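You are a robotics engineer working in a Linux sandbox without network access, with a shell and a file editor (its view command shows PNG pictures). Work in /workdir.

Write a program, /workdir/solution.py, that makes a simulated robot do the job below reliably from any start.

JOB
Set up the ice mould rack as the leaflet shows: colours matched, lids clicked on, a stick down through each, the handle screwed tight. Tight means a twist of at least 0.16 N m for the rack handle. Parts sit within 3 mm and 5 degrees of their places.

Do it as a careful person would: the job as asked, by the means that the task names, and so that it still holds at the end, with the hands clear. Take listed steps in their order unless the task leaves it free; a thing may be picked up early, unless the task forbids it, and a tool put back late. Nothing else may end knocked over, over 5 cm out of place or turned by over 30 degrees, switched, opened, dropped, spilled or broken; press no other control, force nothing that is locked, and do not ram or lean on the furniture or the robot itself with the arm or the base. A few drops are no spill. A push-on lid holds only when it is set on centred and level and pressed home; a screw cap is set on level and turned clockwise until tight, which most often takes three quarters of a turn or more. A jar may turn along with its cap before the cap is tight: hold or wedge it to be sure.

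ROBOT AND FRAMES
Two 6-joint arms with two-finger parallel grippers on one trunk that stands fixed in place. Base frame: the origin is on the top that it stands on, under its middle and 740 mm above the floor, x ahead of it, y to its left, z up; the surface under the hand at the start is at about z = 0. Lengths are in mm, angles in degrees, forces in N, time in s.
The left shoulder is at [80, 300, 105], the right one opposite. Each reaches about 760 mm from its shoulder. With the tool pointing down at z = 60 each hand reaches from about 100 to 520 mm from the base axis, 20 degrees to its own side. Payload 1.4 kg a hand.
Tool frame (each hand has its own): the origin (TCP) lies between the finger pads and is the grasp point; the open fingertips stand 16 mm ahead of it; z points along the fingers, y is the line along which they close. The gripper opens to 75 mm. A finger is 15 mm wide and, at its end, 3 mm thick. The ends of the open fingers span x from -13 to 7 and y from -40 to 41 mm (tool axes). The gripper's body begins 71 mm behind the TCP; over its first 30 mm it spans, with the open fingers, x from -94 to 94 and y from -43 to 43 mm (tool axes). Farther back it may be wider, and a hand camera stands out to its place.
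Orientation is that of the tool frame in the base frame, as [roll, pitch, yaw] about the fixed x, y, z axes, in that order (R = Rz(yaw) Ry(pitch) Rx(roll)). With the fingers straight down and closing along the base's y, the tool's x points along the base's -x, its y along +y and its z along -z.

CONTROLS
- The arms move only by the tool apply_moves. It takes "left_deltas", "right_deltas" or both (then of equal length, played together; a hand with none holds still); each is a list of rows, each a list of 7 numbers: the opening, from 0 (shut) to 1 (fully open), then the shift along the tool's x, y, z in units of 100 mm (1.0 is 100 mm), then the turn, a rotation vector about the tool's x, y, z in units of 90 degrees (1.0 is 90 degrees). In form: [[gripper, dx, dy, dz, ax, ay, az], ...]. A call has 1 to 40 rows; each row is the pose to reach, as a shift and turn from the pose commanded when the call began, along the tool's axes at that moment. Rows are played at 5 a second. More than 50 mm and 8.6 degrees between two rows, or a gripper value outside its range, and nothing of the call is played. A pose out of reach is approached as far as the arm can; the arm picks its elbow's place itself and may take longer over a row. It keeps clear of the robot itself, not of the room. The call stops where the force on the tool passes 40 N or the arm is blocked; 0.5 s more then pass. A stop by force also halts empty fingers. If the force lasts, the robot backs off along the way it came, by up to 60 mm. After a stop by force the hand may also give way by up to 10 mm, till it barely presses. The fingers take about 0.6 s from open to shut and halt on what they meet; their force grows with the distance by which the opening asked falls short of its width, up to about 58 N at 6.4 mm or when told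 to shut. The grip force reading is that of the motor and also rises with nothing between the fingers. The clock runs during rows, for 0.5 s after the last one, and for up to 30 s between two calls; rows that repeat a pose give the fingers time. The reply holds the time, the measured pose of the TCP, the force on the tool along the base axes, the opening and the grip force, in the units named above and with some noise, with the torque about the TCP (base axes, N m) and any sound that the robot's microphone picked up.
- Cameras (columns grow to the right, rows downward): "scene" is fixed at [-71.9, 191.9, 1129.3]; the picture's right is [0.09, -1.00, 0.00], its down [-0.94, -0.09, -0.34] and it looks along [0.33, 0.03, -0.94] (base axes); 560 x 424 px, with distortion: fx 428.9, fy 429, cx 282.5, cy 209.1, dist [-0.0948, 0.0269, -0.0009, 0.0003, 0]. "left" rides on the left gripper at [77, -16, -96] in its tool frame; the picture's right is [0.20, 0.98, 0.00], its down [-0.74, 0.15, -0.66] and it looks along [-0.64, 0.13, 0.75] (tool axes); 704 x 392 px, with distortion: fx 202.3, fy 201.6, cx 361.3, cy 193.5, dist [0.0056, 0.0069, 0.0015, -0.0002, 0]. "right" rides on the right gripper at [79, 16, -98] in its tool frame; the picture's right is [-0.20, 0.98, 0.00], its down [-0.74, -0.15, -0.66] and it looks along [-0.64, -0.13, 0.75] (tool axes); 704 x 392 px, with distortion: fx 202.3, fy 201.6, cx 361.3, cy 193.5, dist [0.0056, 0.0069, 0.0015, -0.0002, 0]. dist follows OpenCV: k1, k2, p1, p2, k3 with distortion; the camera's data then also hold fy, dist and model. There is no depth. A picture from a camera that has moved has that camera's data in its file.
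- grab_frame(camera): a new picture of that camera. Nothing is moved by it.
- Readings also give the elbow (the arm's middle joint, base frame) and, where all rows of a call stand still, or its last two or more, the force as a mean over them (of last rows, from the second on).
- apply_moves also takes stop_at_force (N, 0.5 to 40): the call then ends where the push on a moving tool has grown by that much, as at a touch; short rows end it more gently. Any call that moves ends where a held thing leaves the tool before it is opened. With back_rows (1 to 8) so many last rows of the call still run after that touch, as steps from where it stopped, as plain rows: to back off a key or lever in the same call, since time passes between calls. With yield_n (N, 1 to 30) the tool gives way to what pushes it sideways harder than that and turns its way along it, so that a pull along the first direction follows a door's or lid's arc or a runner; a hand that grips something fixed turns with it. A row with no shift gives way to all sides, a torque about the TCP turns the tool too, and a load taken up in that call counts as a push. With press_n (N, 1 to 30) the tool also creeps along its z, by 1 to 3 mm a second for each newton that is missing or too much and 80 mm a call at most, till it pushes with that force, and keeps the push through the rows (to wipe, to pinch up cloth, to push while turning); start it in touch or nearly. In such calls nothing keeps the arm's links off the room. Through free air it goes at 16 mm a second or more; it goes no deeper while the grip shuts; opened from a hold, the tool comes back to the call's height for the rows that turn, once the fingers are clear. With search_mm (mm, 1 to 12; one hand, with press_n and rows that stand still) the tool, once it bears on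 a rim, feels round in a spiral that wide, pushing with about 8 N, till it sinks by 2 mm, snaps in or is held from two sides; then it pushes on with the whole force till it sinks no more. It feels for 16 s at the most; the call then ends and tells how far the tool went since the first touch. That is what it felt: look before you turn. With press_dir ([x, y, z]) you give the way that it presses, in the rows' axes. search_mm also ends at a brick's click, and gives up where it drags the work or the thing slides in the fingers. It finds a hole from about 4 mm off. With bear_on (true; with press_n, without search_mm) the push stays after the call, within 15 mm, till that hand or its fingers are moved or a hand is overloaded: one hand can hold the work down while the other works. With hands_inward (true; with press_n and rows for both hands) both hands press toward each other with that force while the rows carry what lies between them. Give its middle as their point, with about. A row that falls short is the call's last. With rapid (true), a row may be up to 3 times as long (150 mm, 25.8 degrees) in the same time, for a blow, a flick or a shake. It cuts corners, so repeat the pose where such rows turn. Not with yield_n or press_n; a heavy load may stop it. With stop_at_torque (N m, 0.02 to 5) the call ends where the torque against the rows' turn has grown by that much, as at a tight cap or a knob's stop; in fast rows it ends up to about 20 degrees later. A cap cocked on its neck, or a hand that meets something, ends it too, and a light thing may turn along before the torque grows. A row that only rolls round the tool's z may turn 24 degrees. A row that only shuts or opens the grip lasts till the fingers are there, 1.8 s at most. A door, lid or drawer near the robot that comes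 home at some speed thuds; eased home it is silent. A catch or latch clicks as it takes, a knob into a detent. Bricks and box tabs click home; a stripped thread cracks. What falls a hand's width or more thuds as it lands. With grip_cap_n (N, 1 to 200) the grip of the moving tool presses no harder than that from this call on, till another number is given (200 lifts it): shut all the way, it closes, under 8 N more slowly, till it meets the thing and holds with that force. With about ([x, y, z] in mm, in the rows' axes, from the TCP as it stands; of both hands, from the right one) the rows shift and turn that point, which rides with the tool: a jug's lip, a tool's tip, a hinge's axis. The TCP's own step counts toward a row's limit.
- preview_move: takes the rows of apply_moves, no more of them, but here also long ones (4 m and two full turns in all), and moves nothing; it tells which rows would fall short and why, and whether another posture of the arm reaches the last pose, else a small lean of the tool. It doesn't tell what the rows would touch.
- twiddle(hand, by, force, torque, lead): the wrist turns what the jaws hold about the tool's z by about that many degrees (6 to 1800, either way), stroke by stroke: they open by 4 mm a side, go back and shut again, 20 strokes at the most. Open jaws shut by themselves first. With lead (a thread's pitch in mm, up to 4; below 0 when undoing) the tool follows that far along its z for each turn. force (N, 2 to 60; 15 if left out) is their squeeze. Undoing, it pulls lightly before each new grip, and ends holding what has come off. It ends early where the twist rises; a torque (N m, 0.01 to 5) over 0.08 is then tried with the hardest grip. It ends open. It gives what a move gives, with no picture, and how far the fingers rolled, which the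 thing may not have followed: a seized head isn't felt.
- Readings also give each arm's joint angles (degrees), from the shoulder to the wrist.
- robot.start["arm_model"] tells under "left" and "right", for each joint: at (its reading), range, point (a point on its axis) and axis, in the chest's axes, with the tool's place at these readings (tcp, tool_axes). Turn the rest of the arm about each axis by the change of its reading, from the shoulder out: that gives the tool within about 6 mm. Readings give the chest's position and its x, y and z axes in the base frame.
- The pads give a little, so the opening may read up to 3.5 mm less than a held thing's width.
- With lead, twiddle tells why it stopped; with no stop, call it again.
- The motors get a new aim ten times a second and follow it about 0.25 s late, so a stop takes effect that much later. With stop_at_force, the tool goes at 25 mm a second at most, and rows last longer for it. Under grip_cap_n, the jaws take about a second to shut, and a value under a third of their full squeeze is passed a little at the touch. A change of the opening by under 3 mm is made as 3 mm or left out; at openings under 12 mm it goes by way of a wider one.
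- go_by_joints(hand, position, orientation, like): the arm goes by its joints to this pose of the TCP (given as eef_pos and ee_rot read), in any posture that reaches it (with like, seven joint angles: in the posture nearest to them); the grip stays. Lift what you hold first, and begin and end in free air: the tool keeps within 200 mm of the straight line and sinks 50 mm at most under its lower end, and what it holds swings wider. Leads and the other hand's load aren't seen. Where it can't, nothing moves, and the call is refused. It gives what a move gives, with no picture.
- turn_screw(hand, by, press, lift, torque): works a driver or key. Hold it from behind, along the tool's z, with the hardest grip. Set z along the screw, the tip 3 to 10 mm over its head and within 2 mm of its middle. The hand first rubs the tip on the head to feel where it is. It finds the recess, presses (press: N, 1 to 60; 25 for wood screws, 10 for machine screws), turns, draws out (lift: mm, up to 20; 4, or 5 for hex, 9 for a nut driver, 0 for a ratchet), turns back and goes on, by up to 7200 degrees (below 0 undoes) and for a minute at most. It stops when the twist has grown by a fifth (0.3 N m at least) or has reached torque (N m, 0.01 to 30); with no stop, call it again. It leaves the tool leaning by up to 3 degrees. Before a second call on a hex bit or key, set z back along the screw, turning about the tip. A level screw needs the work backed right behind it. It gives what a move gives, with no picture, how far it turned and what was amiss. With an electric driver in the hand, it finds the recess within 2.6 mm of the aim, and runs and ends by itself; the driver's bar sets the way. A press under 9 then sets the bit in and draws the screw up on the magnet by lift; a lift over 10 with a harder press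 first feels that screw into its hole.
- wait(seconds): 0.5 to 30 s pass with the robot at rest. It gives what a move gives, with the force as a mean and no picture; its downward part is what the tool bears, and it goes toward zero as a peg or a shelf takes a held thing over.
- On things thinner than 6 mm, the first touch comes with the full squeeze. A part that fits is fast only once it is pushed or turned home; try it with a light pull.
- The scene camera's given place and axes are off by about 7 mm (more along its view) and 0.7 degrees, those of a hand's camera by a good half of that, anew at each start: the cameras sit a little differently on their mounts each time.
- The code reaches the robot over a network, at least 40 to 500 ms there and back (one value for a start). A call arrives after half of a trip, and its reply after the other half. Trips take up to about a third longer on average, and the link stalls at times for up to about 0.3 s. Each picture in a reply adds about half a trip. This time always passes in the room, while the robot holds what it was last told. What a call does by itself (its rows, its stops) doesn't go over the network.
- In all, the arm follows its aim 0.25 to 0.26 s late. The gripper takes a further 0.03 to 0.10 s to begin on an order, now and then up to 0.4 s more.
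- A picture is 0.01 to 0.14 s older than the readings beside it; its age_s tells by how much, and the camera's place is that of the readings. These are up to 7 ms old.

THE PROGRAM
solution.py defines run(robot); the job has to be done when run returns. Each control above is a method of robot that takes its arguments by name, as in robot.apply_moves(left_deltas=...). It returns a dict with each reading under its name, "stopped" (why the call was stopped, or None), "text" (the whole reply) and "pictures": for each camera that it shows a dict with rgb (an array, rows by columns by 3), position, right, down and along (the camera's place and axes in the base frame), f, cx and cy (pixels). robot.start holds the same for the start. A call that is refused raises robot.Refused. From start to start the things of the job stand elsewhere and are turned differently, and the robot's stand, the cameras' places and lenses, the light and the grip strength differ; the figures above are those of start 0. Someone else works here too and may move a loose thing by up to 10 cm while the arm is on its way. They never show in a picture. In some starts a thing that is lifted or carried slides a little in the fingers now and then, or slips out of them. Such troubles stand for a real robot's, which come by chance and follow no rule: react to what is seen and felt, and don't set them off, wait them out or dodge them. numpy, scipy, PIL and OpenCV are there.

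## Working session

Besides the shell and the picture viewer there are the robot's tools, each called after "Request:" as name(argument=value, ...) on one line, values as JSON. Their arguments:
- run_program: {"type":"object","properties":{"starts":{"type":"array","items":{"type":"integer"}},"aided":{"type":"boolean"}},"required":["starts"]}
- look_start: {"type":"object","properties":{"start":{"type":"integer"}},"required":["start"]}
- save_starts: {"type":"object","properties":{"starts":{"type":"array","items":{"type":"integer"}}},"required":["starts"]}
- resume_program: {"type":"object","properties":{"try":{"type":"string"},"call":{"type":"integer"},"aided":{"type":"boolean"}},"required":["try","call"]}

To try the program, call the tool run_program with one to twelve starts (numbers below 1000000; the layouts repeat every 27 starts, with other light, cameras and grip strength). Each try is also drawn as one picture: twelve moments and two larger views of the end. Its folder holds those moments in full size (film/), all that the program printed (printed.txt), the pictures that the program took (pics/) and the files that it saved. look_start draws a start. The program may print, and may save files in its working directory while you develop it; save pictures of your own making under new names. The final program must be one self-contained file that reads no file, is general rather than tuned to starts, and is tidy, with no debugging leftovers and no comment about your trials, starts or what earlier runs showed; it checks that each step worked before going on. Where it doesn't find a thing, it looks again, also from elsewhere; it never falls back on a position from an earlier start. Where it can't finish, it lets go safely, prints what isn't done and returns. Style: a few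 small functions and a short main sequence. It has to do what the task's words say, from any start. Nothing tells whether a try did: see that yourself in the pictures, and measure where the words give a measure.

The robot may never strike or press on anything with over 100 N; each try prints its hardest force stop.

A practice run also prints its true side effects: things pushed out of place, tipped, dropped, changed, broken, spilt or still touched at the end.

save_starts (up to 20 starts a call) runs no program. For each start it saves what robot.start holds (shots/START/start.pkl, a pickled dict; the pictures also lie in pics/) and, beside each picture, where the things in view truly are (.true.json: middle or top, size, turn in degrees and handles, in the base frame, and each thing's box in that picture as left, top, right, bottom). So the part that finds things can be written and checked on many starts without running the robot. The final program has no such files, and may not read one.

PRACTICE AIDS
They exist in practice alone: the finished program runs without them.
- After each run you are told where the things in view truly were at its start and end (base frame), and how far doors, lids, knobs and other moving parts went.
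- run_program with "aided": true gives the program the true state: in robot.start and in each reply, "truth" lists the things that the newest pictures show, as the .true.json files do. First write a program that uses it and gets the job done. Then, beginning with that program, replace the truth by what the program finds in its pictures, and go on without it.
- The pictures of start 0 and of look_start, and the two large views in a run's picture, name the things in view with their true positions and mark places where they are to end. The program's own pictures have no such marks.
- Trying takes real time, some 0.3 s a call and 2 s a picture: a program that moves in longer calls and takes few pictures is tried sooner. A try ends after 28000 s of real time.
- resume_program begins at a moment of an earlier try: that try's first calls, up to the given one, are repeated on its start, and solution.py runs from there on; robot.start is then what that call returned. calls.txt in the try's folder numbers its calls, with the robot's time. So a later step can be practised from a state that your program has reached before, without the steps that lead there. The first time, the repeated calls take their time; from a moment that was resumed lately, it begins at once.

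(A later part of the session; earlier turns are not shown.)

```bash
cd /workdir/dev; cat src/n_job.py
```

```text
# ---------------------------------------------------------------- taking a part

def look_again(scene):
    """Looks over all the table for the parts that are missing."""
    scene.sweeps += 1
    views = [view for arm in scene.workers for view in sweep(scene, arm, DICE.uniform(-15, 15))]
    scene.update_holder(views)
    scene.update_parts(views, (PURPLE, ORANGE, GREEN, STEEL))
    log('swept', ' | '.join(f'{p} {p.middle.round().astype(int)} t{p.tilt:.0f} {p.score:.2f}' for p in scene.loose(scene.due())))


def relocate(scene, part, views):
    """Finds the things anew that lie round the place where a loose part was."""
    if isinstance(part, Stick):
        return scene.update_holder(views) if part.looks < 2 else look_again(scene)
    scene.update_parts(views, [part.colour], part.middle)
    log('relocated', ' | '.join(f'{p} {p.middle.round().astype(int)} t{p.tilt:.0f} {p.score:.2f}' for p in scene.loose() if p.colour == part.colour))


def watch(scene, arm, view):
    """Makes sure that the loose parts near by are still where they were."""
    for part in scene.loose((Mould, Lid, Handle)):
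        if part.score > SURE and np.linalg.norm((part.middle - view.tool[:3, 3])[:2]) < 220 and part is not arm.held and not part.checked:
            part.others = Obstacles(scene.solids(part))
            colouring = part.colouring(view)
            if colouring is not None and colouring < 0.1 and all(np.linalg.norm(part.middle - spot) > 20 for spot in scene.doubted):
                scene.doubted.append(part.middle)
                log('gone', part, part.middle, colouring)
                relocate(scene, part, [view] + scene.look_round(arm, part.middle))
                raise Trouble(f"the {part} seemed to be gone")


def sight(scene, part, view, *options):
    """Fits a loose part to a picture, a stick by way of its holder, and tells how well it matches."""
    if not isinstance(part, Stick):
        return scene.examine(part, [view], *options)
    if (score := scene.examine(scene.holder, [view])) < 0.6:
        score = scene.examine(scene.holder, [view])
    scene.examine(part, [view], None, (3, 2))
    return score


def check(scene, arm, part, R=None):
    """Looks at a loose part from near by, and all round it if it is not as expected."""
    azimuth = heading(part.middle - arm.base)
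    if isinstance(part, Stick) and R is not None:
        R = leaning(azimuth, 10, wrap(heading(part.place[:3, 1]) - azimuth, 180))
    R = leaning(azimuth, 10) if R is None else R
    view, before = scene.look_at(arm, apply(part.place, part.focus * Z), R, part=part), part.place
    part.score = sight(scene, part, view)
    log('check', part, part.middle, part.tilt, part.score)
    enough = 0.65 - 0.07 * min(part.looks, 3)
    if part.score <= min(enough, 0.5):
        part.place = part.place if isinstance(part, Stick) else before
        views = [view] + scene.look_round(arm, part.middle)
        part.score = 0 if isinstance(part, Stick) else scene.examine(part, views)
        log('check again', part, part.middle, part.tilt, part.score)
        if part.score <= enough:
            part.looks += 1
            return relocate(scene, part, views)
        view = max(views, key=part.agreement)
    part.checked = True
    part.orient(view)
    scene.table.forget(Obstacles(part.solids()))
    watch(scene, arm, view)


def pick(scene, arm, part, grasp, tool):
    """Takes a part and lifts it."""
    grip, part.checked = inv(tool) @ part.place, False
    scene.go(arm, up(part.rises[0]) @ tool)
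    view, before = arm.look(), part.place
    score = sight(scene, part, view, np.minimum(part.freedom(), [4, 4, 1.5, 1.5, 1.5, 4]), (5, 3, 2), None, -9)
    log('hover', part, gap(before, part.place), score)
    if score < 0.25:
        part.place = before
        if part.colouring(view) is not None:
            raise Trouble(f"the {part} is not where it was")
    if isinstance(part, Stick):  # seen edge-on, its distance shows badly
        farther = gap(before, part.place)[0]
        part.place = part.place @ shift((np.clip(0.4 * farther, -1.5, 1.5) - farther) * X)
    tool, out = part.place @ inv(grip), pull(scene, part)
    arm.straight(up(8) @ tool)
    arm.settle(up(8) @ tool)
    arm.straight(up(-2 * isinstance(part, Lid)) @ tool, free=False)
    arm.shut(grasp.squeeze)
    log('shut', arm.width, grasp.width, gap(arm.tool, tool), arm.force)
    if isinstance(part, Lid) and abs(arm.width + grasp.width - 30.5) < 3.5:
        grip = grip @ pose(spin(Z, 90))
    elif abs(arm.width - grasp.width + 1) > 3.5 or arm.width < 0.6:
        arm.open(grasp.opening)
        arm.straight(up(part.rises[0]) @ arm.tool)
        if isinstance(part, Stick):
            look_again(scene)
        raise Trouble(f"the {part} was not caught")
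    arm.held, arm.slipped, arm.grip = part, False, nudged(np.eye(4), gap(arm.tool, tool) * (1, 0, not isinstance(part, Lid), 0, 1, 0)) @ grip
    if out.any():
        arm.straight(shift(out + 3 * Z) @ tool, free=False)
    arm.straight(shift(out + part.rises[0] * Z) @ tool)
    if isinstance(part, Stick):
        draw_out(arm, tool)


def draw_out(arm, tool):
    """Takes a stick clear of its slot, or puts it back if the holder weighs on it."""
    log('drawn out', (arm.tool - tool)[2, 3], arm.force)
    if (arm.tool - tool)[2, 3] < Stick.rises[0] - 5:
        arm.straight(tool, free=False)
        let_go(arm, tool @ arm.grip)
        raise Trouble("the stick has jammed in its holder")
    with suppress(NoWay):
        arm.straight(up(8) @ arm.tool)


def feel_grip(scene, arm, view, share=1.0):
    """Corrects where the held part sits in the fingers, trying wide turns and slides where a small correction does not fit."""
    part = arm.held
    old = arm.grip  # dbg
    score = scene.examine(part, [view], np.multiply(part.slip, share), (8, 5, 3, 2), view.tool)
    if score < 0.45:
        fitted = part.place
        part.search(view, view.tool @ pose(spin(Y, np.arange(-40, 41, 2)), np.outer(range(-12, 7, 3), arm.grip[:3, 2])[:, None]).reshape(-1, 4, 4) @ arm.grip)
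        wide = scene.examine(part, [view], part.slip, (5, 3, 2), view.tool)
        log('wide', score, wide, gap(np.eye(4), inv(view.tool) @ part.place @ inv(old)))
        if wide < score + 0.2:
            part.place = fitted
    arm.grip = inv(view.tool) @ part.place
    log('in hand', gap(np.eye(4), arm.grip @ inv(old)), score)


def let_go(arm, place):
    part, arm.held = arm.held, None
    part.place, part.oriented, part.misses = place, False, 0
    arm.push((0, 0, 0), 0)
    arm.open(min(arm.width + 17, 75))
    with suppress(Trouble):
        arm.straight(up(part.rises[0]) @ arm.tool)


def touch_down(scene, arm, tool):
    """Brings the held part down on the table, after a look at the spot."""
    part = arm.held
    watch(scene, arm, scene.look_at(arm, (tool @ arm.grip)[:3, 3], tool[:3, :3], 150))
    scene.go(arm, up(part.rises[0]) @ tool)
    arm.straight(up(-2) @ tool, free=False, mm=7)
    log('touch down', part, (tool @ arm.grip)[:3, 3], gap(arm.tool, tool), arm.force)


def plan_swing(scene, arm):
    """Tool poses that swing round the knob of the held handle while its foot stands on the table, or None."""
    knob, lean, share = apply(arm.grip, KNOB * Z), lean_of(arm.grip), np.linspace(0, 1, 9)
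    grips = pinch(KNOB, 0, lean + (-22 - lean) * share) @ shift(-knob)
    spots = np.reshape([spot for spot in free_spots(scene, arm.held, 25) if not spot[2] and spot[0] > 20], (-1, 1, 1, 1, 3))
    tilts = np.outer((-4, 0, 4), 1 - share) - 4 * share
    tools = (pose(spin(Z, ANY_WAY)[:, None, None] @ spin(Y, tilts), spots) @ grips).reshape(-1, len(share), 4, 4)
    q = arm.joints_for(np.concatenate([tools, up(25) @ tools[:, ::8]], 1))
    tools, q = (column[slack(q).min(1) > 4] for column in (tools, q))
    room = arm.room(q[:, :9:4], scene.obstacles(arm), arm.width).min(1) if len(tools) else np.zeros(1)
    if room.max() < 4:
        return None
    q, ahead = q[:, 0], tools[:, 0, 2, 2]
    cost = 4 * ramp(room, 16, 4) + 99 * (room < 4) + abs(q[:, 4:]).sum(1) / 60 + ramp(abs(q[:, 2] - 105), 35, 70) + abs(q[:, 0] - arm.q[0]) / 300 - 6 * ahead
    cost += 2 * ramp(arm.own_room(q, arm.width, arm.carried), 50, 10) + np.minimum(shunning(tools[:, 0], arm.held.failures), 9)
    log('swing', lean, (tools[cost.argmin(), 0] @ arm.grip)[:3, 3], tilt_of(tools[cost.argmin(), 0] @ pose(DOWN)), q[cost.argmin()], room[cost.argmin()])
    return tools[cost.argmin()]


def swing(scene, arm, tools):
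    """Stands the handle on the table, swings the loosened fingers round its knob till they hold it from above, and looks how they do."""
    part, knob = arm.held, apply(arm.grip, KNOB * Z)
    part.failures.append(tools[0])
    touch_down(scene, arm, tools[0])
    arm.push(knob, 5)
    arm.shut(13)
    tools = shift((arm.tool @ arm.grip - tools[0] @ arm.grip)[:3, 3]) @ tools
    log('stands', apply(arm.tool, arm.grip[:3, 3]), arm.force)
    sunk = 0
    with suppress(NoWay):
        for tool in tools:
            arm.send(along([arm.aim, arm.loaded(arm.joints_for(up(-sunk) @ tool), knob, 7)], 12, 3))
            sunk = (apply(tool, knob) - apply(arm.tool, knob))[2]
            log('   swung', apply(arm.tool, knob) - apply(tool, knob), arm.force, arm.width)
            if sunk > 10:
                break
    arm.shut(part.squeeze)
    arm.straight(up(25) @ arm.tool)
    view = arm.look()
    x, z, lean = grid(range(-3, 7, 3), range(0, 10, 3), range(-90, 10)).reshape(-1, 3).T
    part.search(view, view.tool @ shift(np.outer(x, X) + np.outer(z, Z)) @ inv(pinch(KNOB, 0, lean)))
    log('found', lean_of(inv(view.tool) @ part.place), apply(inv(view.tool) @ part.place, 105 * Z))
    scene.examine(part, [view], part.slip, (5, 3, 2, 2), view.tool)
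    arm.grip = inv(view.tool) @ part.place
    log('fitted', lean_of(arm.grip), apply(arm.grip, 105 * Z), arm.grip[:3, 3])


def upright(scene, arm):
    """Gets the knob of the held handle into the fingers from above. One that keeps missing the stud is stood on the table and looked at again."""
    part = arm.held
    for again in (part.misses == 6, False):
        if -76 < lean_of(arm.grip) < 30 and (again or not part.goes_home(arm.grip, arm.width)) and (tools := plan_swing(scene, arm)) is not None:
            swing(scene, arm, tools)


# ---------------------------------------------------------------- putting a part in the rack

FACE = 18  # the steps of a stroke from one of the knob's ten faces to the next
BESIDE = 38.0  # how far along the rack from the stud its top is bare, with the most room between the lids
OVERSHOT = 2.1  # how much farther from the camera the socket is made out than it is
TRIES = np.array([(0, 0), (0, 0), (3, 0), (-3, 0), (0, 2.3), (0, -2.3), (0, 0), (6, 0), (-6, 0)])  # where to aim after so many misses, along the tool's x and y


def track_rack(scene, arm, view):
    """Corrects where the rack is, and looks round for it if it is not there."""
    old = scene.rack.place  # dbg
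    score = scene.examine(scene.rack, [view])
    log('rack', gap(old, scene.rack.place), score)
    if score < 0.3:
        tops = [80 * (hole in scene.seated(Lid)) or 74 * (hole in scene.seated(Mould)) for hole in range(6)]
        views = scene.look_round(arm, scene.rack.middle)
        scene.move(scene.rack, max((search_rack(view, tops) for view in views), key=lambda found: found[0])[1])
        scene.examine(scene.rack, views)
        raise Trouble("the rack has been moved")


def hover(scene, arm, tool, sign):
    """Brings the held part over the place of its release; a stick or the handle so that the camera has its foot against something plain."""
    over = up(arm.held.rises[1]) @ tool
    if isinstance(arm.held, Handle):
        return scene.go(arm, shift(BESIDE * arm.side * scene.rack.place[:3, 1]) @ over)
    if isinstance(arm.held, Stick):
        foot, eye = apply(over, [arm.grip[:3, 3], arm.mount()[:3, 3]])
        back = (foot - eye) * (1, 1, 0) * (foot[2] - Lid.seat - Lid.rim[1]) / (foot - eye)[2]
        for side in np.array([-17, 17]) * arm.side * sign:
            with suppress(NoWay):
                return scene.go(arm, shift(back + side * unit(over[:3, 1] * (1, 1, 0))) @ over)
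    scene.go(arm, over)


def look_over(scene, arm, tool):
    """Looks at the held part over its place, and corrects the grip. A marked turn of a stick has to show against two backgrounds."""
    part, grip, fits = arm.held, arm.grip, []
    while not fits or isinstance(part, Stick) and len(fits) < 2 and fits[0][0] > 2.5:
        arm.grip = grip
        hover(scene, arm, tool, (-1) ** (part.misses + len(fits)))
        feel_grip(scene, arm, view := arm.look(), 0.4 if isinstance(part, Handle) else 1)
        fits.append((np.linalg.norm(gap(grip, arm.grip)[3:]), arm.grip))
    turn, arm.grip = min(fits, key=lambda fit: fit[0])
    if isinstance(part, Stick) and turn > 5 and not part.misses:  # to the camera, a slide looks like a turn
        arm.grip, part.misses = grip, 1
        raise Trouble("the stick may have slid in the fingers")
    if turn > 8:
        raise Trouble(f"the {part} has turned in the fingers")
    return view


def aim_at(scene, arm, hole, place):
    """Brings the held part over a hole, looks at both, and gives the tool's pose for the part's release there."""
    part, turned, tool = arm.held, scene.rack.place[:3, :3].T @ place[:3, :3], place @ inv(arm.grip)
    view = look_over(scene, arm, tool)
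    old = scene.rack.place  # dbg
    score = scene.examine(scene.rack, [view], [3, 3, 0.01, 0.01, 0.01, 0.7], (4, 3, 2))
    log('rack near', gap(old, scene.rack.place), score)
    if score < 0.3:
        raise Trouble("the rack is not where it was")
    spot = scene.rack.seat_for(hole, part.release)[:3, 3]
    if isinstance(part, Stick):
        lid = scene.seated(Lid)[hole]
        if scene.examine(lid, [view], [1.5, 1.5, 0.3, 1, 1, 0.01], (4, 3, 2)) > 0.4:
            log('slot', apply(lid.place, lid.height * Z) - spot, lid.tilt)
            spot[:2] = apply(lid.place, lid.height * Z)[:2]
    log('truly', part.middle, truths(part.middle))
    return pose(scene.rack.place[:3, :3] @ turned, spot + TRIES[part.misses % len(TRIES)] @ unit(tool[:3, :2].T * (1, 1, 0))) @ inv(arm.grip)


def foot_height(arm):
    return (arm.tool @ arm.grip)[2, 3]


def feed(arm, tool, touch, end):
    """Lines the held part's foot up over the height at which it may touch, and lowers it step by step. Tells whether it has got to the end."""
    foot, spot = arm.grip[:3, 3], (tool @ arm.grip)[:3, 3]
    aim, last = up(-spot[2]) @ tool, np.inf
    arm.straight(up(touch + 13) @ aim)
    arm.settle(up(touch + 13) @ aim, foot)
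    for height in np.arange(touch + 7, end - 9, -5):
        arm.straight(up(height) @ aim, free=False)
        log('   fed', height, apply(arm.tool, foot) - spot * (1, 1, 0), arm.force)
        if foot_height(arm) < end or foot_height(arm) > max(last - 2.6, height + 4):
            break
        last = foot_height(arm)
        if last > touch + 1:
< truncated lines 294-333 >
...for mould in scene.seated(Mould).values() if np.linalg.norm((mould.middle - foot)[:2]) < 10]
    spare = np.minimum(slack(q), arm.room(q, scene.obstacles(arm, *under), arm.width) + 3).min(1)
    if spare.max() < 0.5:
        return feed(arm, tool, Lid.seat + 4, Lid.seat)
    first, *rest = ways[(np.minimum(spare, 5) + DICE.uniform(0, 1, len(ways)) - 9 * (spare < 0.5)).argmax()]
    arm.straight(first)
    arm.settle(first, arm.grip[:3, 3])
    for T in rest:
        arm.straight(T, free=False, mm=4)
    log('hooked', apply(arm.tool, arm.grip[:3, 3]) - foot, arm.force, spare.round())


def put_lid(scene, arm, tool):
    """Sets a lid on its mould and, unless it sits cocked there, presses it till it clicks."""
    foot, arm.heard = arm.grip[:3, 3], ""
    hook(scene, arm, tool)
    off = apply(arm.tool, foot) - apply(tool, foot)
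    for newtons in range(8, 39, 6) if off[2] + 0.5 * np.hypot(*off[:2]) < 5.5 else ():
        if "snap" in arm.heard or arm.force[2] > 33 or foot_height(arm) < Lid.seat - 20:
            break
        arm.push(foot, newtons)
    log('pressed', apply(arm.tool, foot) - apply(tool, foot), arm.force)
    if "snap" not in arm.heard:
        return False
    with suppress(Trouble):  # the fingertips come off the lid, so that they do not turn it as they open
        arm.push(foot, 0)
        arm.straight(pose(tool[:3, :3], arm.tool[:3, 3] + 3 * Z), free=False)
    log('eased', gap(tool, arm.tool), arm.force)
    return True


def put_stick(scene, arm, tool):
    """Feeds a stick into its slot, and lets it slide down till the fingers shut on nothing above it."""
    if not feed(arm, tool, Lid.seat + Lid.height, Stick.release + 5):
        return False
    opening = arm.width + 15
    for _ in range(5):
        arm.open(opening)
        arm.straight(up(max(Stick.seat + Stick.height + 20 - arm.tool[2, 3], 0)) @ arm.tool)
        arm.shut(arm.squeeze)
        log('slid', arm.width)
        if arm.width < 0.6:
            break
        arm.straight(up(-12) @ arm.tool, free=False)
    return True


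def stroke(arm, tool, knob):
    """The joint angles, two degrees apart, of the longest clockwise stroke about the knob that passes this tool pose; and where it does."""
    axis = shift(*apply(tool, knob)[:2], 0)
    q = arm.joints_for(axis @ pose(spin(Z, np.arange(180, -181, -2))) @ inv(axis) @ tool)
    free = np.r_[(slack(q[:-1]) > 2) & (abs(np.diff(q, axis=0)).max(1) < 12) & (arm.own_room(q[:-1], 46) > 6), False]
    first = last = 90
    while free[last + 1] and last < 144:
        last += 1
    while first and free[first - 1] and last - first < 90:
        first -= 1
    log('strokes', first, last)
    return q[first:last + 1], 90 - first


def tighten(arm, tool):
    """Screws the handle down stroke by stroke, bearing on it so that the rack stays put. Tells whether it has got tight."""
    knob = apply(arm.grip, KNOB * Z)
    q, at = stroke(arm, tool, knob)
    turned = careful = snug = 0
    for _ in range(40):
        twist = 0
        with suppress(Trouble):
            while at < len(q) - 1 and twist < TIGHT and snug < 30:
                step = min(1 if turned < careful else 6, len(q) - 1 - at)
                at, turned = at + step, turned + 2 * step
                arm.send(along([arm.aim, arm.loaded(q[at] + np.clip(8 * (q[at] - arm.q), -arm.PLAY, arm.PLAY), knob, 9)], 25, 7))
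                twist = arm.reply[arm.hand + "_ft_torque"][2]
                careful, snug = turned + 30 if twist > 0.16 else careful, snug + 2 * step if twist > 0.24 else 0
                if twist > 0.16 or at == len(q) - 1:  # dbg
                    log('turn', turned, twist, rotvec(arm.tool[:3, :3] @ arm.tool_at(arm.aim)[:3, :3].T)[2], apply(arm.tool, knob) - apply(tool, knob), arm.force, arm.width)
        tight, snug = twist >= TIGHT or snug >= 30, 0
        if (tight and turned > 360) or turned > 2500:
            return tight
        arm.push(knob, 0)
        arm.open(46)
        back = at % FACE if at >= FACE else 0
        arm.follow(q[back:at + 1:3][::-1], free=False)
        arm.shut(Handle.squeeze)
        at, arm.slipped = back, False
        if arm.width < 20:
            raise Trouble("the handle has not stayed on the stud")
    return False


def put_handle(scene, arm, tool):
    """Sets the handle's socket on the stud, and screws it tight."""
    tool = shift(OVERSHOT * unit((tool @ (arm.grip - arm.mount()))[:3, 3] * (1, 1, 0))) @ tool
    feed(arm, tool, Rack.stud_top - 1, Handle.seat - 1)
    log('on stud', foot_height(arm), truths(scene.rack.middle))
    if abs(foot_height(arm) - Handle.release) > 3.5:
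        return False
    arm.held.tight = tighten(arm, up(foot_height(arm) - Handle.release) @ tool)
    return True


def shown_seated(scene, part, views):
    """Whether the pictures show a part at its place in the rack."""
    seat, score = part.place, scene.examine(part, views, [1.5, 1.5, 2, 1, 1, 0.01])
    log('PLACED', part, part.hole, gap(seat, part.place), score, truths(part.middle))
    part.place = seat
    return score > 0.5


def confirm(scene, arm, part):
    """Makes sure by sight that a part is where it has been put in the rack."""
    if not shown_seated(scene, part, [scene.look_at(arm, apply(part.place, part.height * Z), arm.tool[:3, :3])]):
        if not shown_seated(scene, part, views := scene.look_round(arm, part.middle)):
            look_for(scene, part, views)
            raise Trouble(f"the {part} is not in its place")


def look_for(scene, part, views):
    """Finds a part that has got away: a mould or a stick may have fallen into its place."""
    part.hole, lost = None, part.place
    for hole in scene.free_holes(part) if isinstance(part, (Mould, Stick)) and type(part) is scene.due() else ():
        part.hole, part.place = hole, scene.rack.seat_for(hole, part.seat)
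        if np.linalg.norm((part.place - lost)[:2, 3]) < 30 and shown_seated(scene, part, views):
            return
    scene.things.remove(part)
    scene.update_parts(views, [part.colour], lost[:3, 3])


@contextmanager
def bound_for(part, tool):
    """Notes a tool pose that turns out to be out of the arm's way, so that another one is chosen."""
    try:
        yield
    except NoWay:
        part.failures.append(tool)
        raise


def deliver(scene, arm, wanted):
    """Puts the held part in the rack, or on the table for another grip."""
    part = arm.held
    if type(part) is scene.due() is Handle and arm.width > 20 and np.isfinite(home_costs(scene, part, [6])[0, scene.workers.index(arm), 0]):
        upright(scene, arm)
    hole, tool = destination(scene, arm, wanted)
    if hole is not None:
        with bound_for(part, tool):
            view = scene.look_at(arm, (scene.rack.middle + scene.rack.seat_for(hole, 48)[:3, 3]) / 2, tool[:3, :3], 140)
        track_rack(scene, arm, view)
    else:
        view = arm.look()
    if not isinstance(part, Stick):
        feel_grip(scene, arm, view)
    hole, tool = destination(scene, arm, hole)
    log('deliver', part, hole, arm.joints_for(tool))
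    with bound_for(part, tool):
        if hole is None:
            touch_down(scene, arm, tool)
            return let_go(arm, tool @ arm.grip)
        place = tool @ arm.grip
        if part.misses in part.doubts:
            with suppress(NoWay):
                feel_length(scene, arm, tool)
        tool = aim_at(scene, arm, hole, place)
        if not {Mould: put_mould, Lid: put_lid, Stick: put_stick, Handle: put_handle}[type(part)](scene, arm, tool):
            part.misses += 1
            arm.straight(up(part.release + part.rises[1] - foot_height(arm)) @ arm.tool)
            raise Trouble(f"the {part} did not go in")
    part.hole = hole
    let_go(arm, up(part.seat - part.release) @ tool @ arm.grip)
    if not isinstance(part, Handle):
        confirm(scene, arm, part)


def set_aside(scene, arm):
    """Lets go of the held part on a free spot of the table: at rest if the grip allows that, else as low as it does."""
    tools = []
    with suppress(Trouble):
        tools.append(destination(scene, arm, None, home=False)[1])
    for spot in free_spots(scene, arm.held, 42):
        tool = pose(leaning(heading(spot - arm.base), 0), spot)
        balls = moved_balls(tool, np.r_[arm.carried, FINGER])
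        tools.append(up(spot[2] - (balls[:, 2] - balls[:, 3]).min() + 3) @ tool)
    for tool in tools:
        with suppress(NoWay):
            touch_down(scene, arm, tool)
            return let_go(arm, tool @ arm.grip)


# ---------------------------------------------------------------- the job

FAULTS = (Trouble, ValueError, LookupError)  # the last two come from pictures that show too little to reckon with


def draw_aside(scene, part):
    """Draws the rack by its stud a little away from a part that lies half under it."""
    rack = scene.rack
    side = apply(inv(rack.place), part.middle)[:2] / rack.bulk[0][:2]
    away = -rack.place[:3, abs(side).argmax()] * np.sign(side[abs(side).argmax()])
    others = np.vstack([moved_balls(other.place, other.balls) for other in scene.loose() if other is not part] + [(0, 0, 0, 52)])
    rooms = Obstacles(rack.solids()).apart(moved_balls(pose(p=np.outer(range(42 - scene.drawn), -away)), others))
    drag = away * np.cumprod(rooms[1:] >= min(rooms[0], 3)).sum()
    ways = [(*accesses(arm, [rack.by_stud], rack.place, [0 * Z, 30 * Z, drag, drag + 30 * Z], scene.obstacles(arm, rack)), arm) for arm in scene.workers]
    cost, (tool,), arm = min(ways, key=lambda way: way[0])
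    log('draw', part, drag, cost, arm.hand)
    scene.drawn += max(int(np.linalg.norm(drag)), 15)
    if np.isfinite(cost) and drag.any():
        arm.opening, before = rack.by_stud.opening, rack.place
        track_rack(scene, arm, scene.look_at(arm, rack.middle, tool[:3, :3]))
        tool = rack.place @ inv(before) @ tool
        scene.go(arm, up(30) @ tool)
        arm.straight(tool, free=False)
        arm.shut(rack.by_stud.squeeze)
        start = arm.tool
        arm.haul(shift(drag) @ start)
        log('drawn', arm.width, gap(arm.tool, shift(drag) @ tool), arm.force)
        scene.move(rack, shift((arm.tool - start)[:3, 3] * (1, 1, 0)) @ rack.place)
        arm.push((0, 0, 0), 0)
        arm.open(rack.by_stud.opening)
        arm.straight(up(30) @ arm.tool)
        track_rack(scene, arm, scene.look_at(arm, rack.middle, tool[:3, :3]))
        check(scene, arm, part)


def shove(scene, part, arm, tool, push):
    """Pushes a part along the table with the shut fingers, and looks where it has got to."""
    log('shove', part, part.middle, arm.hand, tool[:3, 3], push)
    part.failures.append(tool)
    arm.shut(10)
    scene.go(arm, up(45) @ tool)
    arm.straight(tool, free=False)
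    part.place = shift(push) @ part.place
    arm.straight(shift(push + 8 * unit(push)) @ tool, free=False, mm=6)
    arm.straight(up(45) @ arm.tool)
    relocate(scene, part, scene.look_round(arm, part.middle))


def advance(scene):
    """Takes one step toward having the parts that are due in the rack, after freeing those that lie in it."""
    scene.daring, racked = 0, Obstacles(scene.rack.solids())
    for part in scene.loose(Plastic):
        if part.score > SURE and scene.drawn < 30 and part.middle[2] < 35 and racked.distance(part.middle, 30) < 22:
            if not np.isfinite(grasp_costs(scene, part, [part.place])).any():
                return draw_aside(scene, part)
    wanted = [part for part in scene.loose((Lid, Handle)) if ill_placed(scene, part)][:1] or [part for part in scene.loose(scene.due()) if scene.free_holes(part)]
    sure = [part for part in wanted if part.score > SURE or part.checked]
    unchecked = sorted((part for part in wanted if not part.checked and part.looks < 3), key=lambda part: part.looks - part.score)
    way = choose(scene, sure) if sure else None
    if way is None and unchecked:
        part = unchecked[0]
        part.looks += 1
        return check(scene, sorted(scene.workers, key=lambda arm: np.linalg.norm(part.middle - arm.base))[-(part.looks == 2)], part)
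    if way is None and sure:
        scene.daring = 4
        way = choose(scene, sure)
    if way is None:
        log('no way', *[f'{p} {p.middle}' for p in sure])
        scene.daring = 0
        for part in sure:
            if not isinstance(part, Stick) and (plan := plan_shove(scene, part)):
                return shove(scene, part, *plan)
        return look_again(scene)
    part, arm, grasp, hole = way
    log('choose', part, part.middle, part.tilt, arm.hand, part.grasps.index(grasp), hole)
    tool = reach(scene, arm, part, part.place, part.rises[0], [grasp])[1][0]
    part.failures.append(tool)
    arm.opening = grasp.opening
    if part.checked:
        pick(scene, arm, part, grasp, tool)
        deliver(scene, arm, hole)
    else:
        check(scene, arm, part, tool[:3, :3])
        part.failures.pop()


def recover(scene):
    """Makes sure of what the hands hold after something has gone wrong, and looks for what they have lost."""
    for arm in scene.workers:
        if arm.held and not arm.slipped:
            arm.shut(arm.squeeze)
        if arm.held and (arm.slipped or arm.width < 0.6):
            part, spot = arm.held, arm.tool[:3, 3]
            log('LOST', part, spot, arm.width)
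            let_go(arm, arm.tool @ arm.grip)
            look_for(scene, part, scene.look_round(arm, spot))


def assemble(scene):
    """Puts all the parts in the rack, in the leaflet's order."""
    done = vain = 0
    while scene.due() and vain < 24 and scene.sweeps < 4:
        checkpoint(scene)
        try:
            holding = [arm for arm in scene.workers if arm.held]
            deliver(scene, holding[0], None) if holding else advance(scene)
        except FAULTS:
            log('TROUBLE', trouble_text())
            vain += 1
            with suppress(*FAULTS):
                recover(scene)
        vain += 1
        if done < (count := len(scene.things) - len(scene.loose(Thing))):
            done, vain, scene.sweeps = count, 0, 0


def retire(scene):
    """Leaves what a hand still holds on the table, takes the hands clear, and tells what is not done."""
    for arm in scene.workers:
        with suppress(*FAULTS):
            if arm.held:
                set_aside(scene, arm)
        with suppress(*FAULTS):
            scene.park(arm)
    missing = [f"{count - len(scene.seated(kind))} x {kind.__name__.lower()}" for kind, count in JOB.items() if len(scene.seated(kind)) < count]
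    missing += ["tightening the handle" for handle in scene.seated(Handle).values() if not handle.tight]
    print("Not done: " + ", ".join(missing) if missing else "The rack is set up.")


def run(robot):
    robot = Spy(robot)  # dbg
    scene = Scene(robot)
    try:
        survey(scene)
        brief(scene)  # dbg
        assemble(scene)
    except FAULTS as fault:
        log('FAULT', trouble_text())
        print(f"Stopped: {fault}.")
    checkpoint(scene)
    retire(scene)
    log('ALL DONE' if scene.due() is None else 'GAVE UP')
```

```bash
cd /workdir/dev; cat t148.py; cat src/k_scene.py; cat src/h_table.py src/g_find.py
```

```text
from h import *
run='047_start207'; E=entries(run); print([e['call'] for e in E][:12])
sc=scene_at(run,258); p=[t for t in sc.loose(Mould) if t.score>.55][0]; print(p.middle,p.tilt,heading(p.place[:3,2]))
V=[view_of(sc,e) for e in E if e['call']<=261]; ims=[]
p.others=Obstacles(sc.solids(p))
for v in V: ims.append(overlay(v,[p],3,(p.middle,130,130),False))
for flip in (0,180):
    for vs in (V[:3],V[3:4]):
        m=Mould.lying(p.colour,p.middle,heading(p.place[:3,2])+flip,84.5); m.others=p.others; m.refit(vs); print(flip,len(vs),m.middle,m.tilt,heading(m.place[:3,2]),m.likeness(vs))
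for v in V: ims.append(overlay(v,[m],3,(p.middle,130,130),False))
show(ims,cols=4)


# ---------------------------------------------------------------- the scene

JOB = {Mould: 6, Lid: 6, Stick: 6, Handle: 1}
SURE = 0.55
TIGHT = 0.42  # the twist as read, in N m, that leaves the handle well over its 0.16 N m in spite of the joints' friction
UNSEEN = [(shift(0, 0, 0), (900, 1200, 0, 0, 0, 126)), (shift(600, 0, 0), (110, 1200, 0, 0, 0, 400))]


class Scene:
    """What is known of the arms and of the things on the table."""

    def __init__(self, robot):
        self.arms = [Arm(robot, "left"), Arm(robot, "right")]
        self.workers = []  # the arms whose errors are known
        self.fixed, self.things = MAST + UNSEEN, []
        self.table = self.rack = self.holder = None
        self.doubted = []  # the places of the parts that have been looked for again
        self.sweeps = self.drawn = 0  # how often all the table has been looked over again; how far the rack has been drawn aside
        self.daring = 0  # how much less room than usual a grasp may have

    def other(self, arm):
        return self.arms[arm is self.arms[0]]

    def nearest_arm(self, point):
        return min(self.workers, key=lambda arm: np.linalg.norm(point - arm.base))

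    def loose(self, kinds=tuple(JOB)):
        return [thing for thing in self.things if isinstance(thing, kinds) and thing.hole is None]

    def seated(self, kind=Thing):
        return {thing.hole: thing for thing in self.things if isinstance(thing, kind) and thing.hole is not None}

    def due(self):
        """The kind of part that the leaflet asks for next, or None."""
        return next((kind for kind, count in JOB.items() if len(self.seated(kind)) < count), None)

    def free_holes(self, part):
        return [hole for hole in part.holes() if hole not in self.seated(type(part))]

    def when_due(self, part):
        """The scene with all in the rack that comes before this part."""
        later = copy(self)
        later.things = list(self.things)
        for kind in list(JOB)[:list(JOB).index(type(part))]:
            later.things += [self.rack.holding(kind, hole) for hole in range(6) if hole not in self.seated(kind)]
        return later

    def solids(self, *without):
        return self.fixed + [solid for thing in self.things if thing not in without for solid in thing.solids()]

    def obstacles(self, arm, *without):
        """What this arm has to keep clear of while the other one rests."""
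        return Obstacles(self.solids(arm.held, *without) + self.other(arm).solids(), self.table)

    def park(self, arm):
        if abs(arm.q - arm.rest).max() > 3:
            arm.travel(arm.tool_at(arm.rest), self.obstacles(arm))

    def go(self, arm, T):
        self.park(self.other(arm))
        arm.travel(T, self.obstacles(arm))

    def look_at(self, arm, point, R, distance=85, part=None):
        if part is not None:
            part.others = Obstacles(self.solids(part))
        for T in viewpoints(arm, point, R, self.obstacles(arm), distance, part)[:9:2]:
            with suppress(NoWay):
                self.go(arm, T)
                return arm.look()
        raise NoWay("there is no place to look from")

    def views_from(self, arm, tools):
        """Pictures from those of these tool poses that can be reached."""
        views = []
        for T in tools:
            with suppress(Trouble):
                self.go(arm, T)
                views.append(arm.look())
        return views

    def look_round(self, arm, point):
        """Pictures of a point's surroundings from high above, with the hand turned three ways."""
        if not arm.held:
            arm.shut(10)
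        views = []
        for roll in (-80, 0, 80):
            with suppress(Trouble):
                views.append(self.look_at(arm, np.r_[point[:2], 40], leaning(heading(point - arm.base), 12, roll), 150))
        return views

    def contents(self, thing):
        """The parts that stand in the rack or in the holder."""
        if thing is self.holder:
            return [stick for stick in self.loose(Stick) if all(stick is not arm.held for arm in self.arms)]
        return [part for part in self.things if part.hole is not None and thing is self.rack]

    def move(self, thing, place):
        for part in self.contents(thing):
            part.place = place @ inv(thing.place) @ part.place
        thing.place = place

    def examine(self, thing, views, *options):
        """Fits a thing, with what stands in it, to these pictures, and tells how well it matches them."""
        riders, fitted = [part for part in self.contents(thing) if isinstance(part, thing.shown_by)], copy(thing)
        for one in (thing, *riders):
            one.others = Obstacles(self.solids(one))
        fitted.others, fitted.riders = thing.others, [(part, inv(thing.place) @ part.place) for part in riders]
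        fitted.refit(views, *options)
        self.move(thing, fitted.place)
        return fitted.likeness(views) or 0

    def update_parts(self, views, colours, near=None):
        """Replaces the loose parts of these colours by those that the pictures show, near one point or everywhere."""
        def within(point):
            return near is None or np.linalg.norm((point - near)[:2]) < 150
        former = [thing for thing in self.loose() if thing.colour in colours and within(thing.middle)]
        self.things = [thing for thing in self.things if thing not in former]
        racked = Obstacles(self.rack.solids())
        found = find_parts(views, colours, self.solids(), lambda spot: within(spot) and racked.distance(spot, 9) > 0)
        for part in former:
            for other in found:
                if type(other) is type(part) and np.linalg.norm(part.middle - other.middle) < 15:
                    other.looks, other.failures = part.looks, part.failures
            missed = part.score > SURE and all(np.linalg.norm(part.middle - other.middle) > 38 for other in found)
            if missed and (near is None or np.linalg.norm(part.middle - near) > 38):
                part.score, part.checked = SURE, False
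                found.append(part)
        self.things += found
        self.table.forget(Obstacles(MAST + [solid for thing in self.things if thing.score > SURE for solid in thing.solids()]))

    def update_holder(self, views):
        """Finds the holder, where it was or elsewhere, and the slots of the sticks that are left in it."""
        def fit(place, slots):
            self.holder.place = place
            for stick, slot in zip(sticks, slots):
                stick.place, stick.score, stick.checked = place @ shift(slot * X), 1.0, False
            return self.examine(self.holder, nearest_views(views, self.holder.middle, 4))
        sticks = self.contents(self.holder)
        former = self.holder.place, [apply(inv(self.holder.place), stick.middle)[0] for stick in sticks]
        old, new = fit(*former), fit(*search_holder(views, len(sticks)))
        log('holder', old, former[0][:2, 3], new, self.holder.place[:2, 3], heading(self.holder.place[:3, 0]), [int(stick.middle[1]) for stick in sticks])
        if old > new + 0.15:
            fit(*former)


class Table:
    """A map of the table: where its wood is bare, where boards lie, and how high the rest is."""

    CELL, CORNER, SIZE, LEVELS = 10, np.array([-150, -850, 4]), (90, 175), 8

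    def __init__(self, views):
        self.points = self.CORNER + self.CELL * grid(*map(range, (*self.SIZE, self.LEVELS)))
        wood, seen = np.zeros((2, *self.points.shape[:-1]))
        pale = np.zeros(self.SIZE)
        for view in views:
            near = np.linalg.norm(self.points[:, :, 0] - view.eye, axis=-1) < 600
            rgb = view.at(self.points[near])
            woody = view.woodiness(rgb)
            wood[near] += woody > 0.5
            seen[near] += np.isfinite(woody)
            pale[near] += view.tint(rgb[:, 0], PALE) > 0.5
        self.seen = seen[..., 0] > 0
        self.taken = np.cumprod((wood < 2) & (wood < 0.3 * seen), -1) > 0
        self.bare = self.seen & ~self.taken[..., 0]
        self.board = ndimage.median_filter(pale > 0.5 * wood[..., 0], 3)
        self.field = None

    def share_bare(self, points):
        cells = (points - self.CORNER)[..., :2] / self.CELL
        return ndimage.map_coordinates(np.float32(self.bare), np.moveaxis(cells, -1, 0), order=1).mean(-1)

    def cells(self, points):
        return tuple(np.moveaxis(np.clip(np.round((points[..., :2] - self.CORNER[:2]) / self.CELL), 0, np.subtract(self.SIZE, 1)).astype(int), -1, 0))

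    def flat(self, points):
        """Whether the table is bare and of one height under these points."""
        return self.bare[self.cells(points)].all() and len(set(self.board[self.cells(points)])) == 1

    def leaflet(self, views, rack):
        """The leaflet as a solid. It is white at its sides, and leans back from a straight foot that faces the rack from behind it."""
        front, behind = (grid(depths, range(-165, 166, 15), [0]).reshape(-1, 3) for depths in ((-25, -8), (8, 25, 45)))
        feet = pose(spin(Z, np.arange(-20, 21, 2))[:, None], rack[:3, 3] + grid(range(110, 380, 5), range(-160, 161, 20), [0]).reshape(-1, 3))
        score = self.share_bare(apply(feet, front)) - self.share_bare(apply(feet, behind))
        sheet = feet[np.unravel_index(score.argmax(), score.shape)] @ pose(spin(Y, 13))
        across = np.arange(-350, 351, 5)
        grey = np.concatenate([greyness(view.at(apply(sheet, grid([0], across, (20, 45, 70))[0]))) for view in views], 1)
        grey = np.nansum(grey, 1) / (np.isfinite(grey).sum(1) + 1)
        middle = max(range(-110, 111, 5), key=lambda middle: grey @ np.interp(abs(across - middle), [170, 190, 205, 215, 240], [0.2, 1, 1, -1, 0]))
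        return sheet @ shift(8, middle, 0), (8, 213, 0, 0, 0, 330)

    def forget(self, known):
        """Leaves out of the clutter what stands at or near these obstacles."""
        self.taken[known.distance(self.points[:, :, 1], 40) < 32] = False
        clutter = self.taken & self.taken[..., 1:2]
        self.field = (ndimage.distance_transform_edt(~np.pad(clutter, ((0, 0), (0, 0), (0, 9)))) - 0.5) * self.CELL

    def distance(self, points):
        """How far each point is from the clutter."""
        cells = np.clip(np.round((points - self.CORNER) / self.CELL), 0, np.array(self.field.shape) - 1).astype(int)
        return self.field[cells[..., 0], cells[..., 1], cells[..., 2]]

    def spots(self, known, radius):
        """Flat bare spots this wide that are clear of the known obstacles, the roomiest first and well apart."""
        room = np.maximum(*(ndimage.distance_transform_edt(self.bare & (self.board == board)) for board in (True, False))) * self.CELL
        room = np.minimum(room, known.distance(self.points[:, :, 1], 90) - 15)
        chosen = []
        for cell in sorted(map(tuple, np.argwhere(room > radius)), key=lambda cell: -room[cell]):
            spot = np.r_[self.points[cell][0, :2], BOARD * self.board[cell]]
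            if all(np.linalg.norm(spot - other) > 65 for other in chosen):
                chosen.append(spot)
        return chosen


# ---------------------------------------------------------------- finding things

def search_rack(view, tops):
    """The likeliest rack pose in a picture and its score; tops is the height of what each hole holds, or 0."""
    cell = 4
    radius = np.hypot(*np.mgrid[-11:12, -11:12]) * cell
    table = grid(range(20, 620, cell), range(-420, 580, cell), [0])[:, :, 0]
    above = {z: view.at(table + (z or Rack.centre) * Z) for z in {0, *tops}}
    bare = np.array([(0, 38, 0), (0, -38, 0), (0, 105, 0), (0, -105, 0), (74, 38, 0), (74, -38, 0), (-74, 38, 0), (-74, -38, 0)])

    def match(z, colour):
        inside, around = (radius <= 27, radius > 33) if z else ((radius >= 22) & (radius <= 32), radius > 38)
        found = np.float32(np.nan_to_num(view.tint(above[z], colour) if z else hue(above[z], colour)))
        return cv2.GaussianBlur(cv2.filter2D(found, -1, inside / inside.sum() - around / around.sum()), (0, 0), 1)

    maps = [match(z, colour) for z, colour in zip(tops, Rack.hole_colours)]
    maps += [cv2.GaussianBlur(np.nan_to_num(2 * greyness(above[0]) - 1), (0, 0), 1.5)] * len(bare)
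    best = (-9, None)
    for yaw in range(-45, 46, 3):
        steps = np.round(apply(level_pose(0, 0, yaw), np.r_[Rack.holes, bare])[:, :2] / cell).astype(int)
        each = np.array([np.roll(found, -step, (0, 1)) for found, step in zip(maps, steps)])
        score = each[:6].mean(0) + np.maximum(each[0:6:2], each[1:6:2]).min(0) + 0.4 * each[6:].mean(0)
        at = np.unravel_index(score.argmax(), score.shape)
        best = max(best, (score[at], level_pose(*table[at][:2], yaw)), key=lambda found: found[0])
    return best


def sight_rack(view, place, slop):
    """The empty rack's pose as one picture shows it when the camera's aim may be off by slop degrees, or None."""
    probes = np.array([Rack.holes[:, None] + circle(radius, n=20) for radius in (27, 34, 18)]).reshape(-1, 3)
    for step, count in ((1.2, int(slop / 1.2)), (0.4, 2)):
        turns = [rot([a * step, b * step, 0]) for a in range(-count, count + 1) for b in range(-count, count + 1)]
        places = view.camera @ pose(turns) @ inv(view.camera) @ place
        seen = view.at(apply(places, probes)).reshape(len(places), 3, 3, -1, 3)
        place = places[(sum(np.nansum(hue(seen[:, :, colour], colour), -1) for colour in range(3)) @ [1, -0.5, -0.5]).argmax()]
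    rack = Rack(place)
    rack.refit([view], [20, 20, 20, 5, 5, 5], (6, 5, 4, 3, 2, 2))
    marks = rack.marks(view, rack.place, 2)[0]
    marks = marks[abs(misses(view, marks, rack.place)) < 0.8]
    return rack.place if len(marks) > 130 and len(np.unique(np.round(marks[:, 1] / 76))) == 3 else None


def search_holder(views, count):
    """The likeliest pose of a holder with so many sticks, and their slots: pale strips stand out there, and the other slots are dark."""
    cell = 3
    table = grid(range(150, 560, cell), range(-500, 500, cell), [0])[:, :, 0]
    strips, dark, seen = np.zeros((3, *table.shape[:2]))
    for view in views:
        near = np.linalg.norm(table - view.eye, axis=-1) < 520
        aside = 9 * unit(np.cross(table[near] - view.eye, Z))
        for z in (75, 95, 112):
            middle, *flanks = (view.at(table[near] + z * Z + side * aside) for side in (0, -1, 1))
            contrast = np.min([np.linalg.norm(middle - flank, axis=-1) for flank in flanks], 0)
            strips[near] += np.nan_to_num(view.tint(middle, PALE) * ramp(contrast, 10, 40))
            seen[near] += np.isfinite(contrast)
        middle, *around = (view.at(table[near] + (BOARD + Holder.centre) * Z + step) for step in (0, 7 * X, -7 * X, 12 * Y, -12 * Y))
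        dark[near] += np.nan_to_num(3 * ramp(brightness(middle) / (brightness(np.array(around)).min(0) + 1), 0.9, 0.6) * view.tint(np.mean(around, 0), PALE))
    dark, gain = (cv2.GaussianBlur(votes / (seen + 6), (0, 0), 0.7) for votes in (dark, strips - dark))
    best = (-1, None, None)
    for yaw in range(50, 131):
        steps = np.round(np.outer(Holder.slots, spin(Z, yaw)[:2, 0]) / cell).astype(int)
        darks, gains = (np.array([np.roll(votes, -step, (0, 1)) for step in steps]) for votes in (dark, gain))
        score = (darks.sum(0) + np.sort(gains, 0)[6 - count:].sum(0)) * (1 - abs(yaw - 90) / 1000)
        x, y = np.unravel_index(score.argmax(), score.shape)
        slots = np.sort(Holder.slots[np.argsort(-gains[:, x, y])[:count]])
        best = max(best, (score[x, y], level_pose(*table[x, y, :2], yaw, BOARD), slots), key=lambda found: found[0])
    return best[1:]


def blobs(view, colour):
    """Patches as big as a part of this colour (for steel, as the handle's knob): middle, spot on the table, and share of wood round each."""
    rgb = view.colours()
    mask = np.uint8(view.tint(rgb, colour) > 0.5)
    if colour == STEEL:
        mask = cv2.morphologyEx(mask * (brightness(rgb) < 0.6 * np.nanmedian(brightness(rgb))), cv2.MORPH_CLOSE, np.ones((5, 5)))
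        mask = cv2.morphologyEx(mask, cv2.MORPH_OPEN, np.ones((5, 5)))
    _, _, stats, centres = cv2.connectedComponentsWithStats(mask, connectivity=4)
    low, high = (250, 4000) if colour == STEEL else (400, 12000)
    for centre, (_, _, width, height, area) in zip(centres[1:], stats[1:]):
        spot = view.on_level(centre, 25) if area > 50 else 9999 * X
        if -120 < spot[0] < 660 and abs(spot[1]) < 820 and low < area / view.scale(spot) ** 2 < high:
            around = view.woodiness(view.colours(centre + circle(0.6, n=24)[:, :2] * (width + 8, height + 8)))
            yield centre, spot, np.nansum(around) / max(np.isfinite(around).sum(), 8)


def guesses(view, colour, centre, floor):
    """The parts and poses that might explain a blob, on a floor of this height."""
    if colour == STEEL:
        knob = view.on_level(centre, floor + 15)
        handles = [Handle.lying(STEEL, knob, yaw, 88) for yaw in range(0, 360, 3)]
        return [handles[np.nan_to_num(Handle.rod_scores(view, np.array([handle.place for handle in handles]))).argmax()]]
    poses = [(Lid, 12, 0, 0), (Mould, 37, 0, 0)] + [(Mould, 21, yaw, 85) for yaw in range(0, 360, 30)]
    poses += [(Mould, 32, yaw, 55) for yaw in range(0, 360, 60)]
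    return [kind.lying(colour, view.on_level(centre, floor + z), yaw, tilt) for kind, z, yaw, tilt in poses]


def nearest_views(views, point, count):
    showing = [view for view in views if np.isfinite(view.at(point + circle(22, n=6))[:, 0]).sum() >= 4]
    return sorted(showing, key=lambda view: np.linalg.norm(view.eye - point))[:count]


def explain(views, view, parts, others):
    """Those of the guesses that look best in one picture, fitted to the nearest ones, each with its score."""
    ranked = sorted(((part.colouring(view) or 0, n) for n, part in enumerate(parts)), reverse=True)
    for part in [parts[n] for rank, (colouring, n) in enumerate(ranked) if colouring > 0.3 and (rank < 2 or parts[n].tilt < 1)]:
        near, part.others = nearest_views(views, part.middle, 4), others
        if np.median([score for other in near + [view] if (score := part.colouring(other)) is not None] + [0]) > 0.15:
            part.refit(near)
            yield part.likeness(near) or 0, part


def find_parts(views, colours, solids, wanted):
    """The moulds, lids and handles of these colours that the pictures show on the table at wanted spots, the surest first."""
    found = []
    for colour in colours:
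        others = Obstacles(solids + [solid for score, part in found if score > 0.7 for solid in part.solids()])
        seen = [(view, centre, spot) for view in views for centre, spot, wood in blobs(view, colour) if wood > 0.25 and wanted(spot)]
        for view, centre, spot in sorted(seen, key=lambda blob: np.linalg.norm(blob[0].eye - blob[2])):
            sure = [part.middle for score, part in found if part.colour == colour and score > 0.7]
            if not any(np.linalg.norm(view.project(point) - centre) < 22 * view.scale(spot) for point in sure):
                found += explain(views, view, guesses(view, colour, centre, BOARD / 2), others)
    kept = []
    for score, part in sorted(found, key=lambda one: -one[0]):
        if score > 0.3 and 2 < part.middle[2] < 55 and all(np.linalg.norm((part.middle - other.middle)[:2]) > 38 for other in kept):
            part.score = score
            kept.append(part)
    return kept
```

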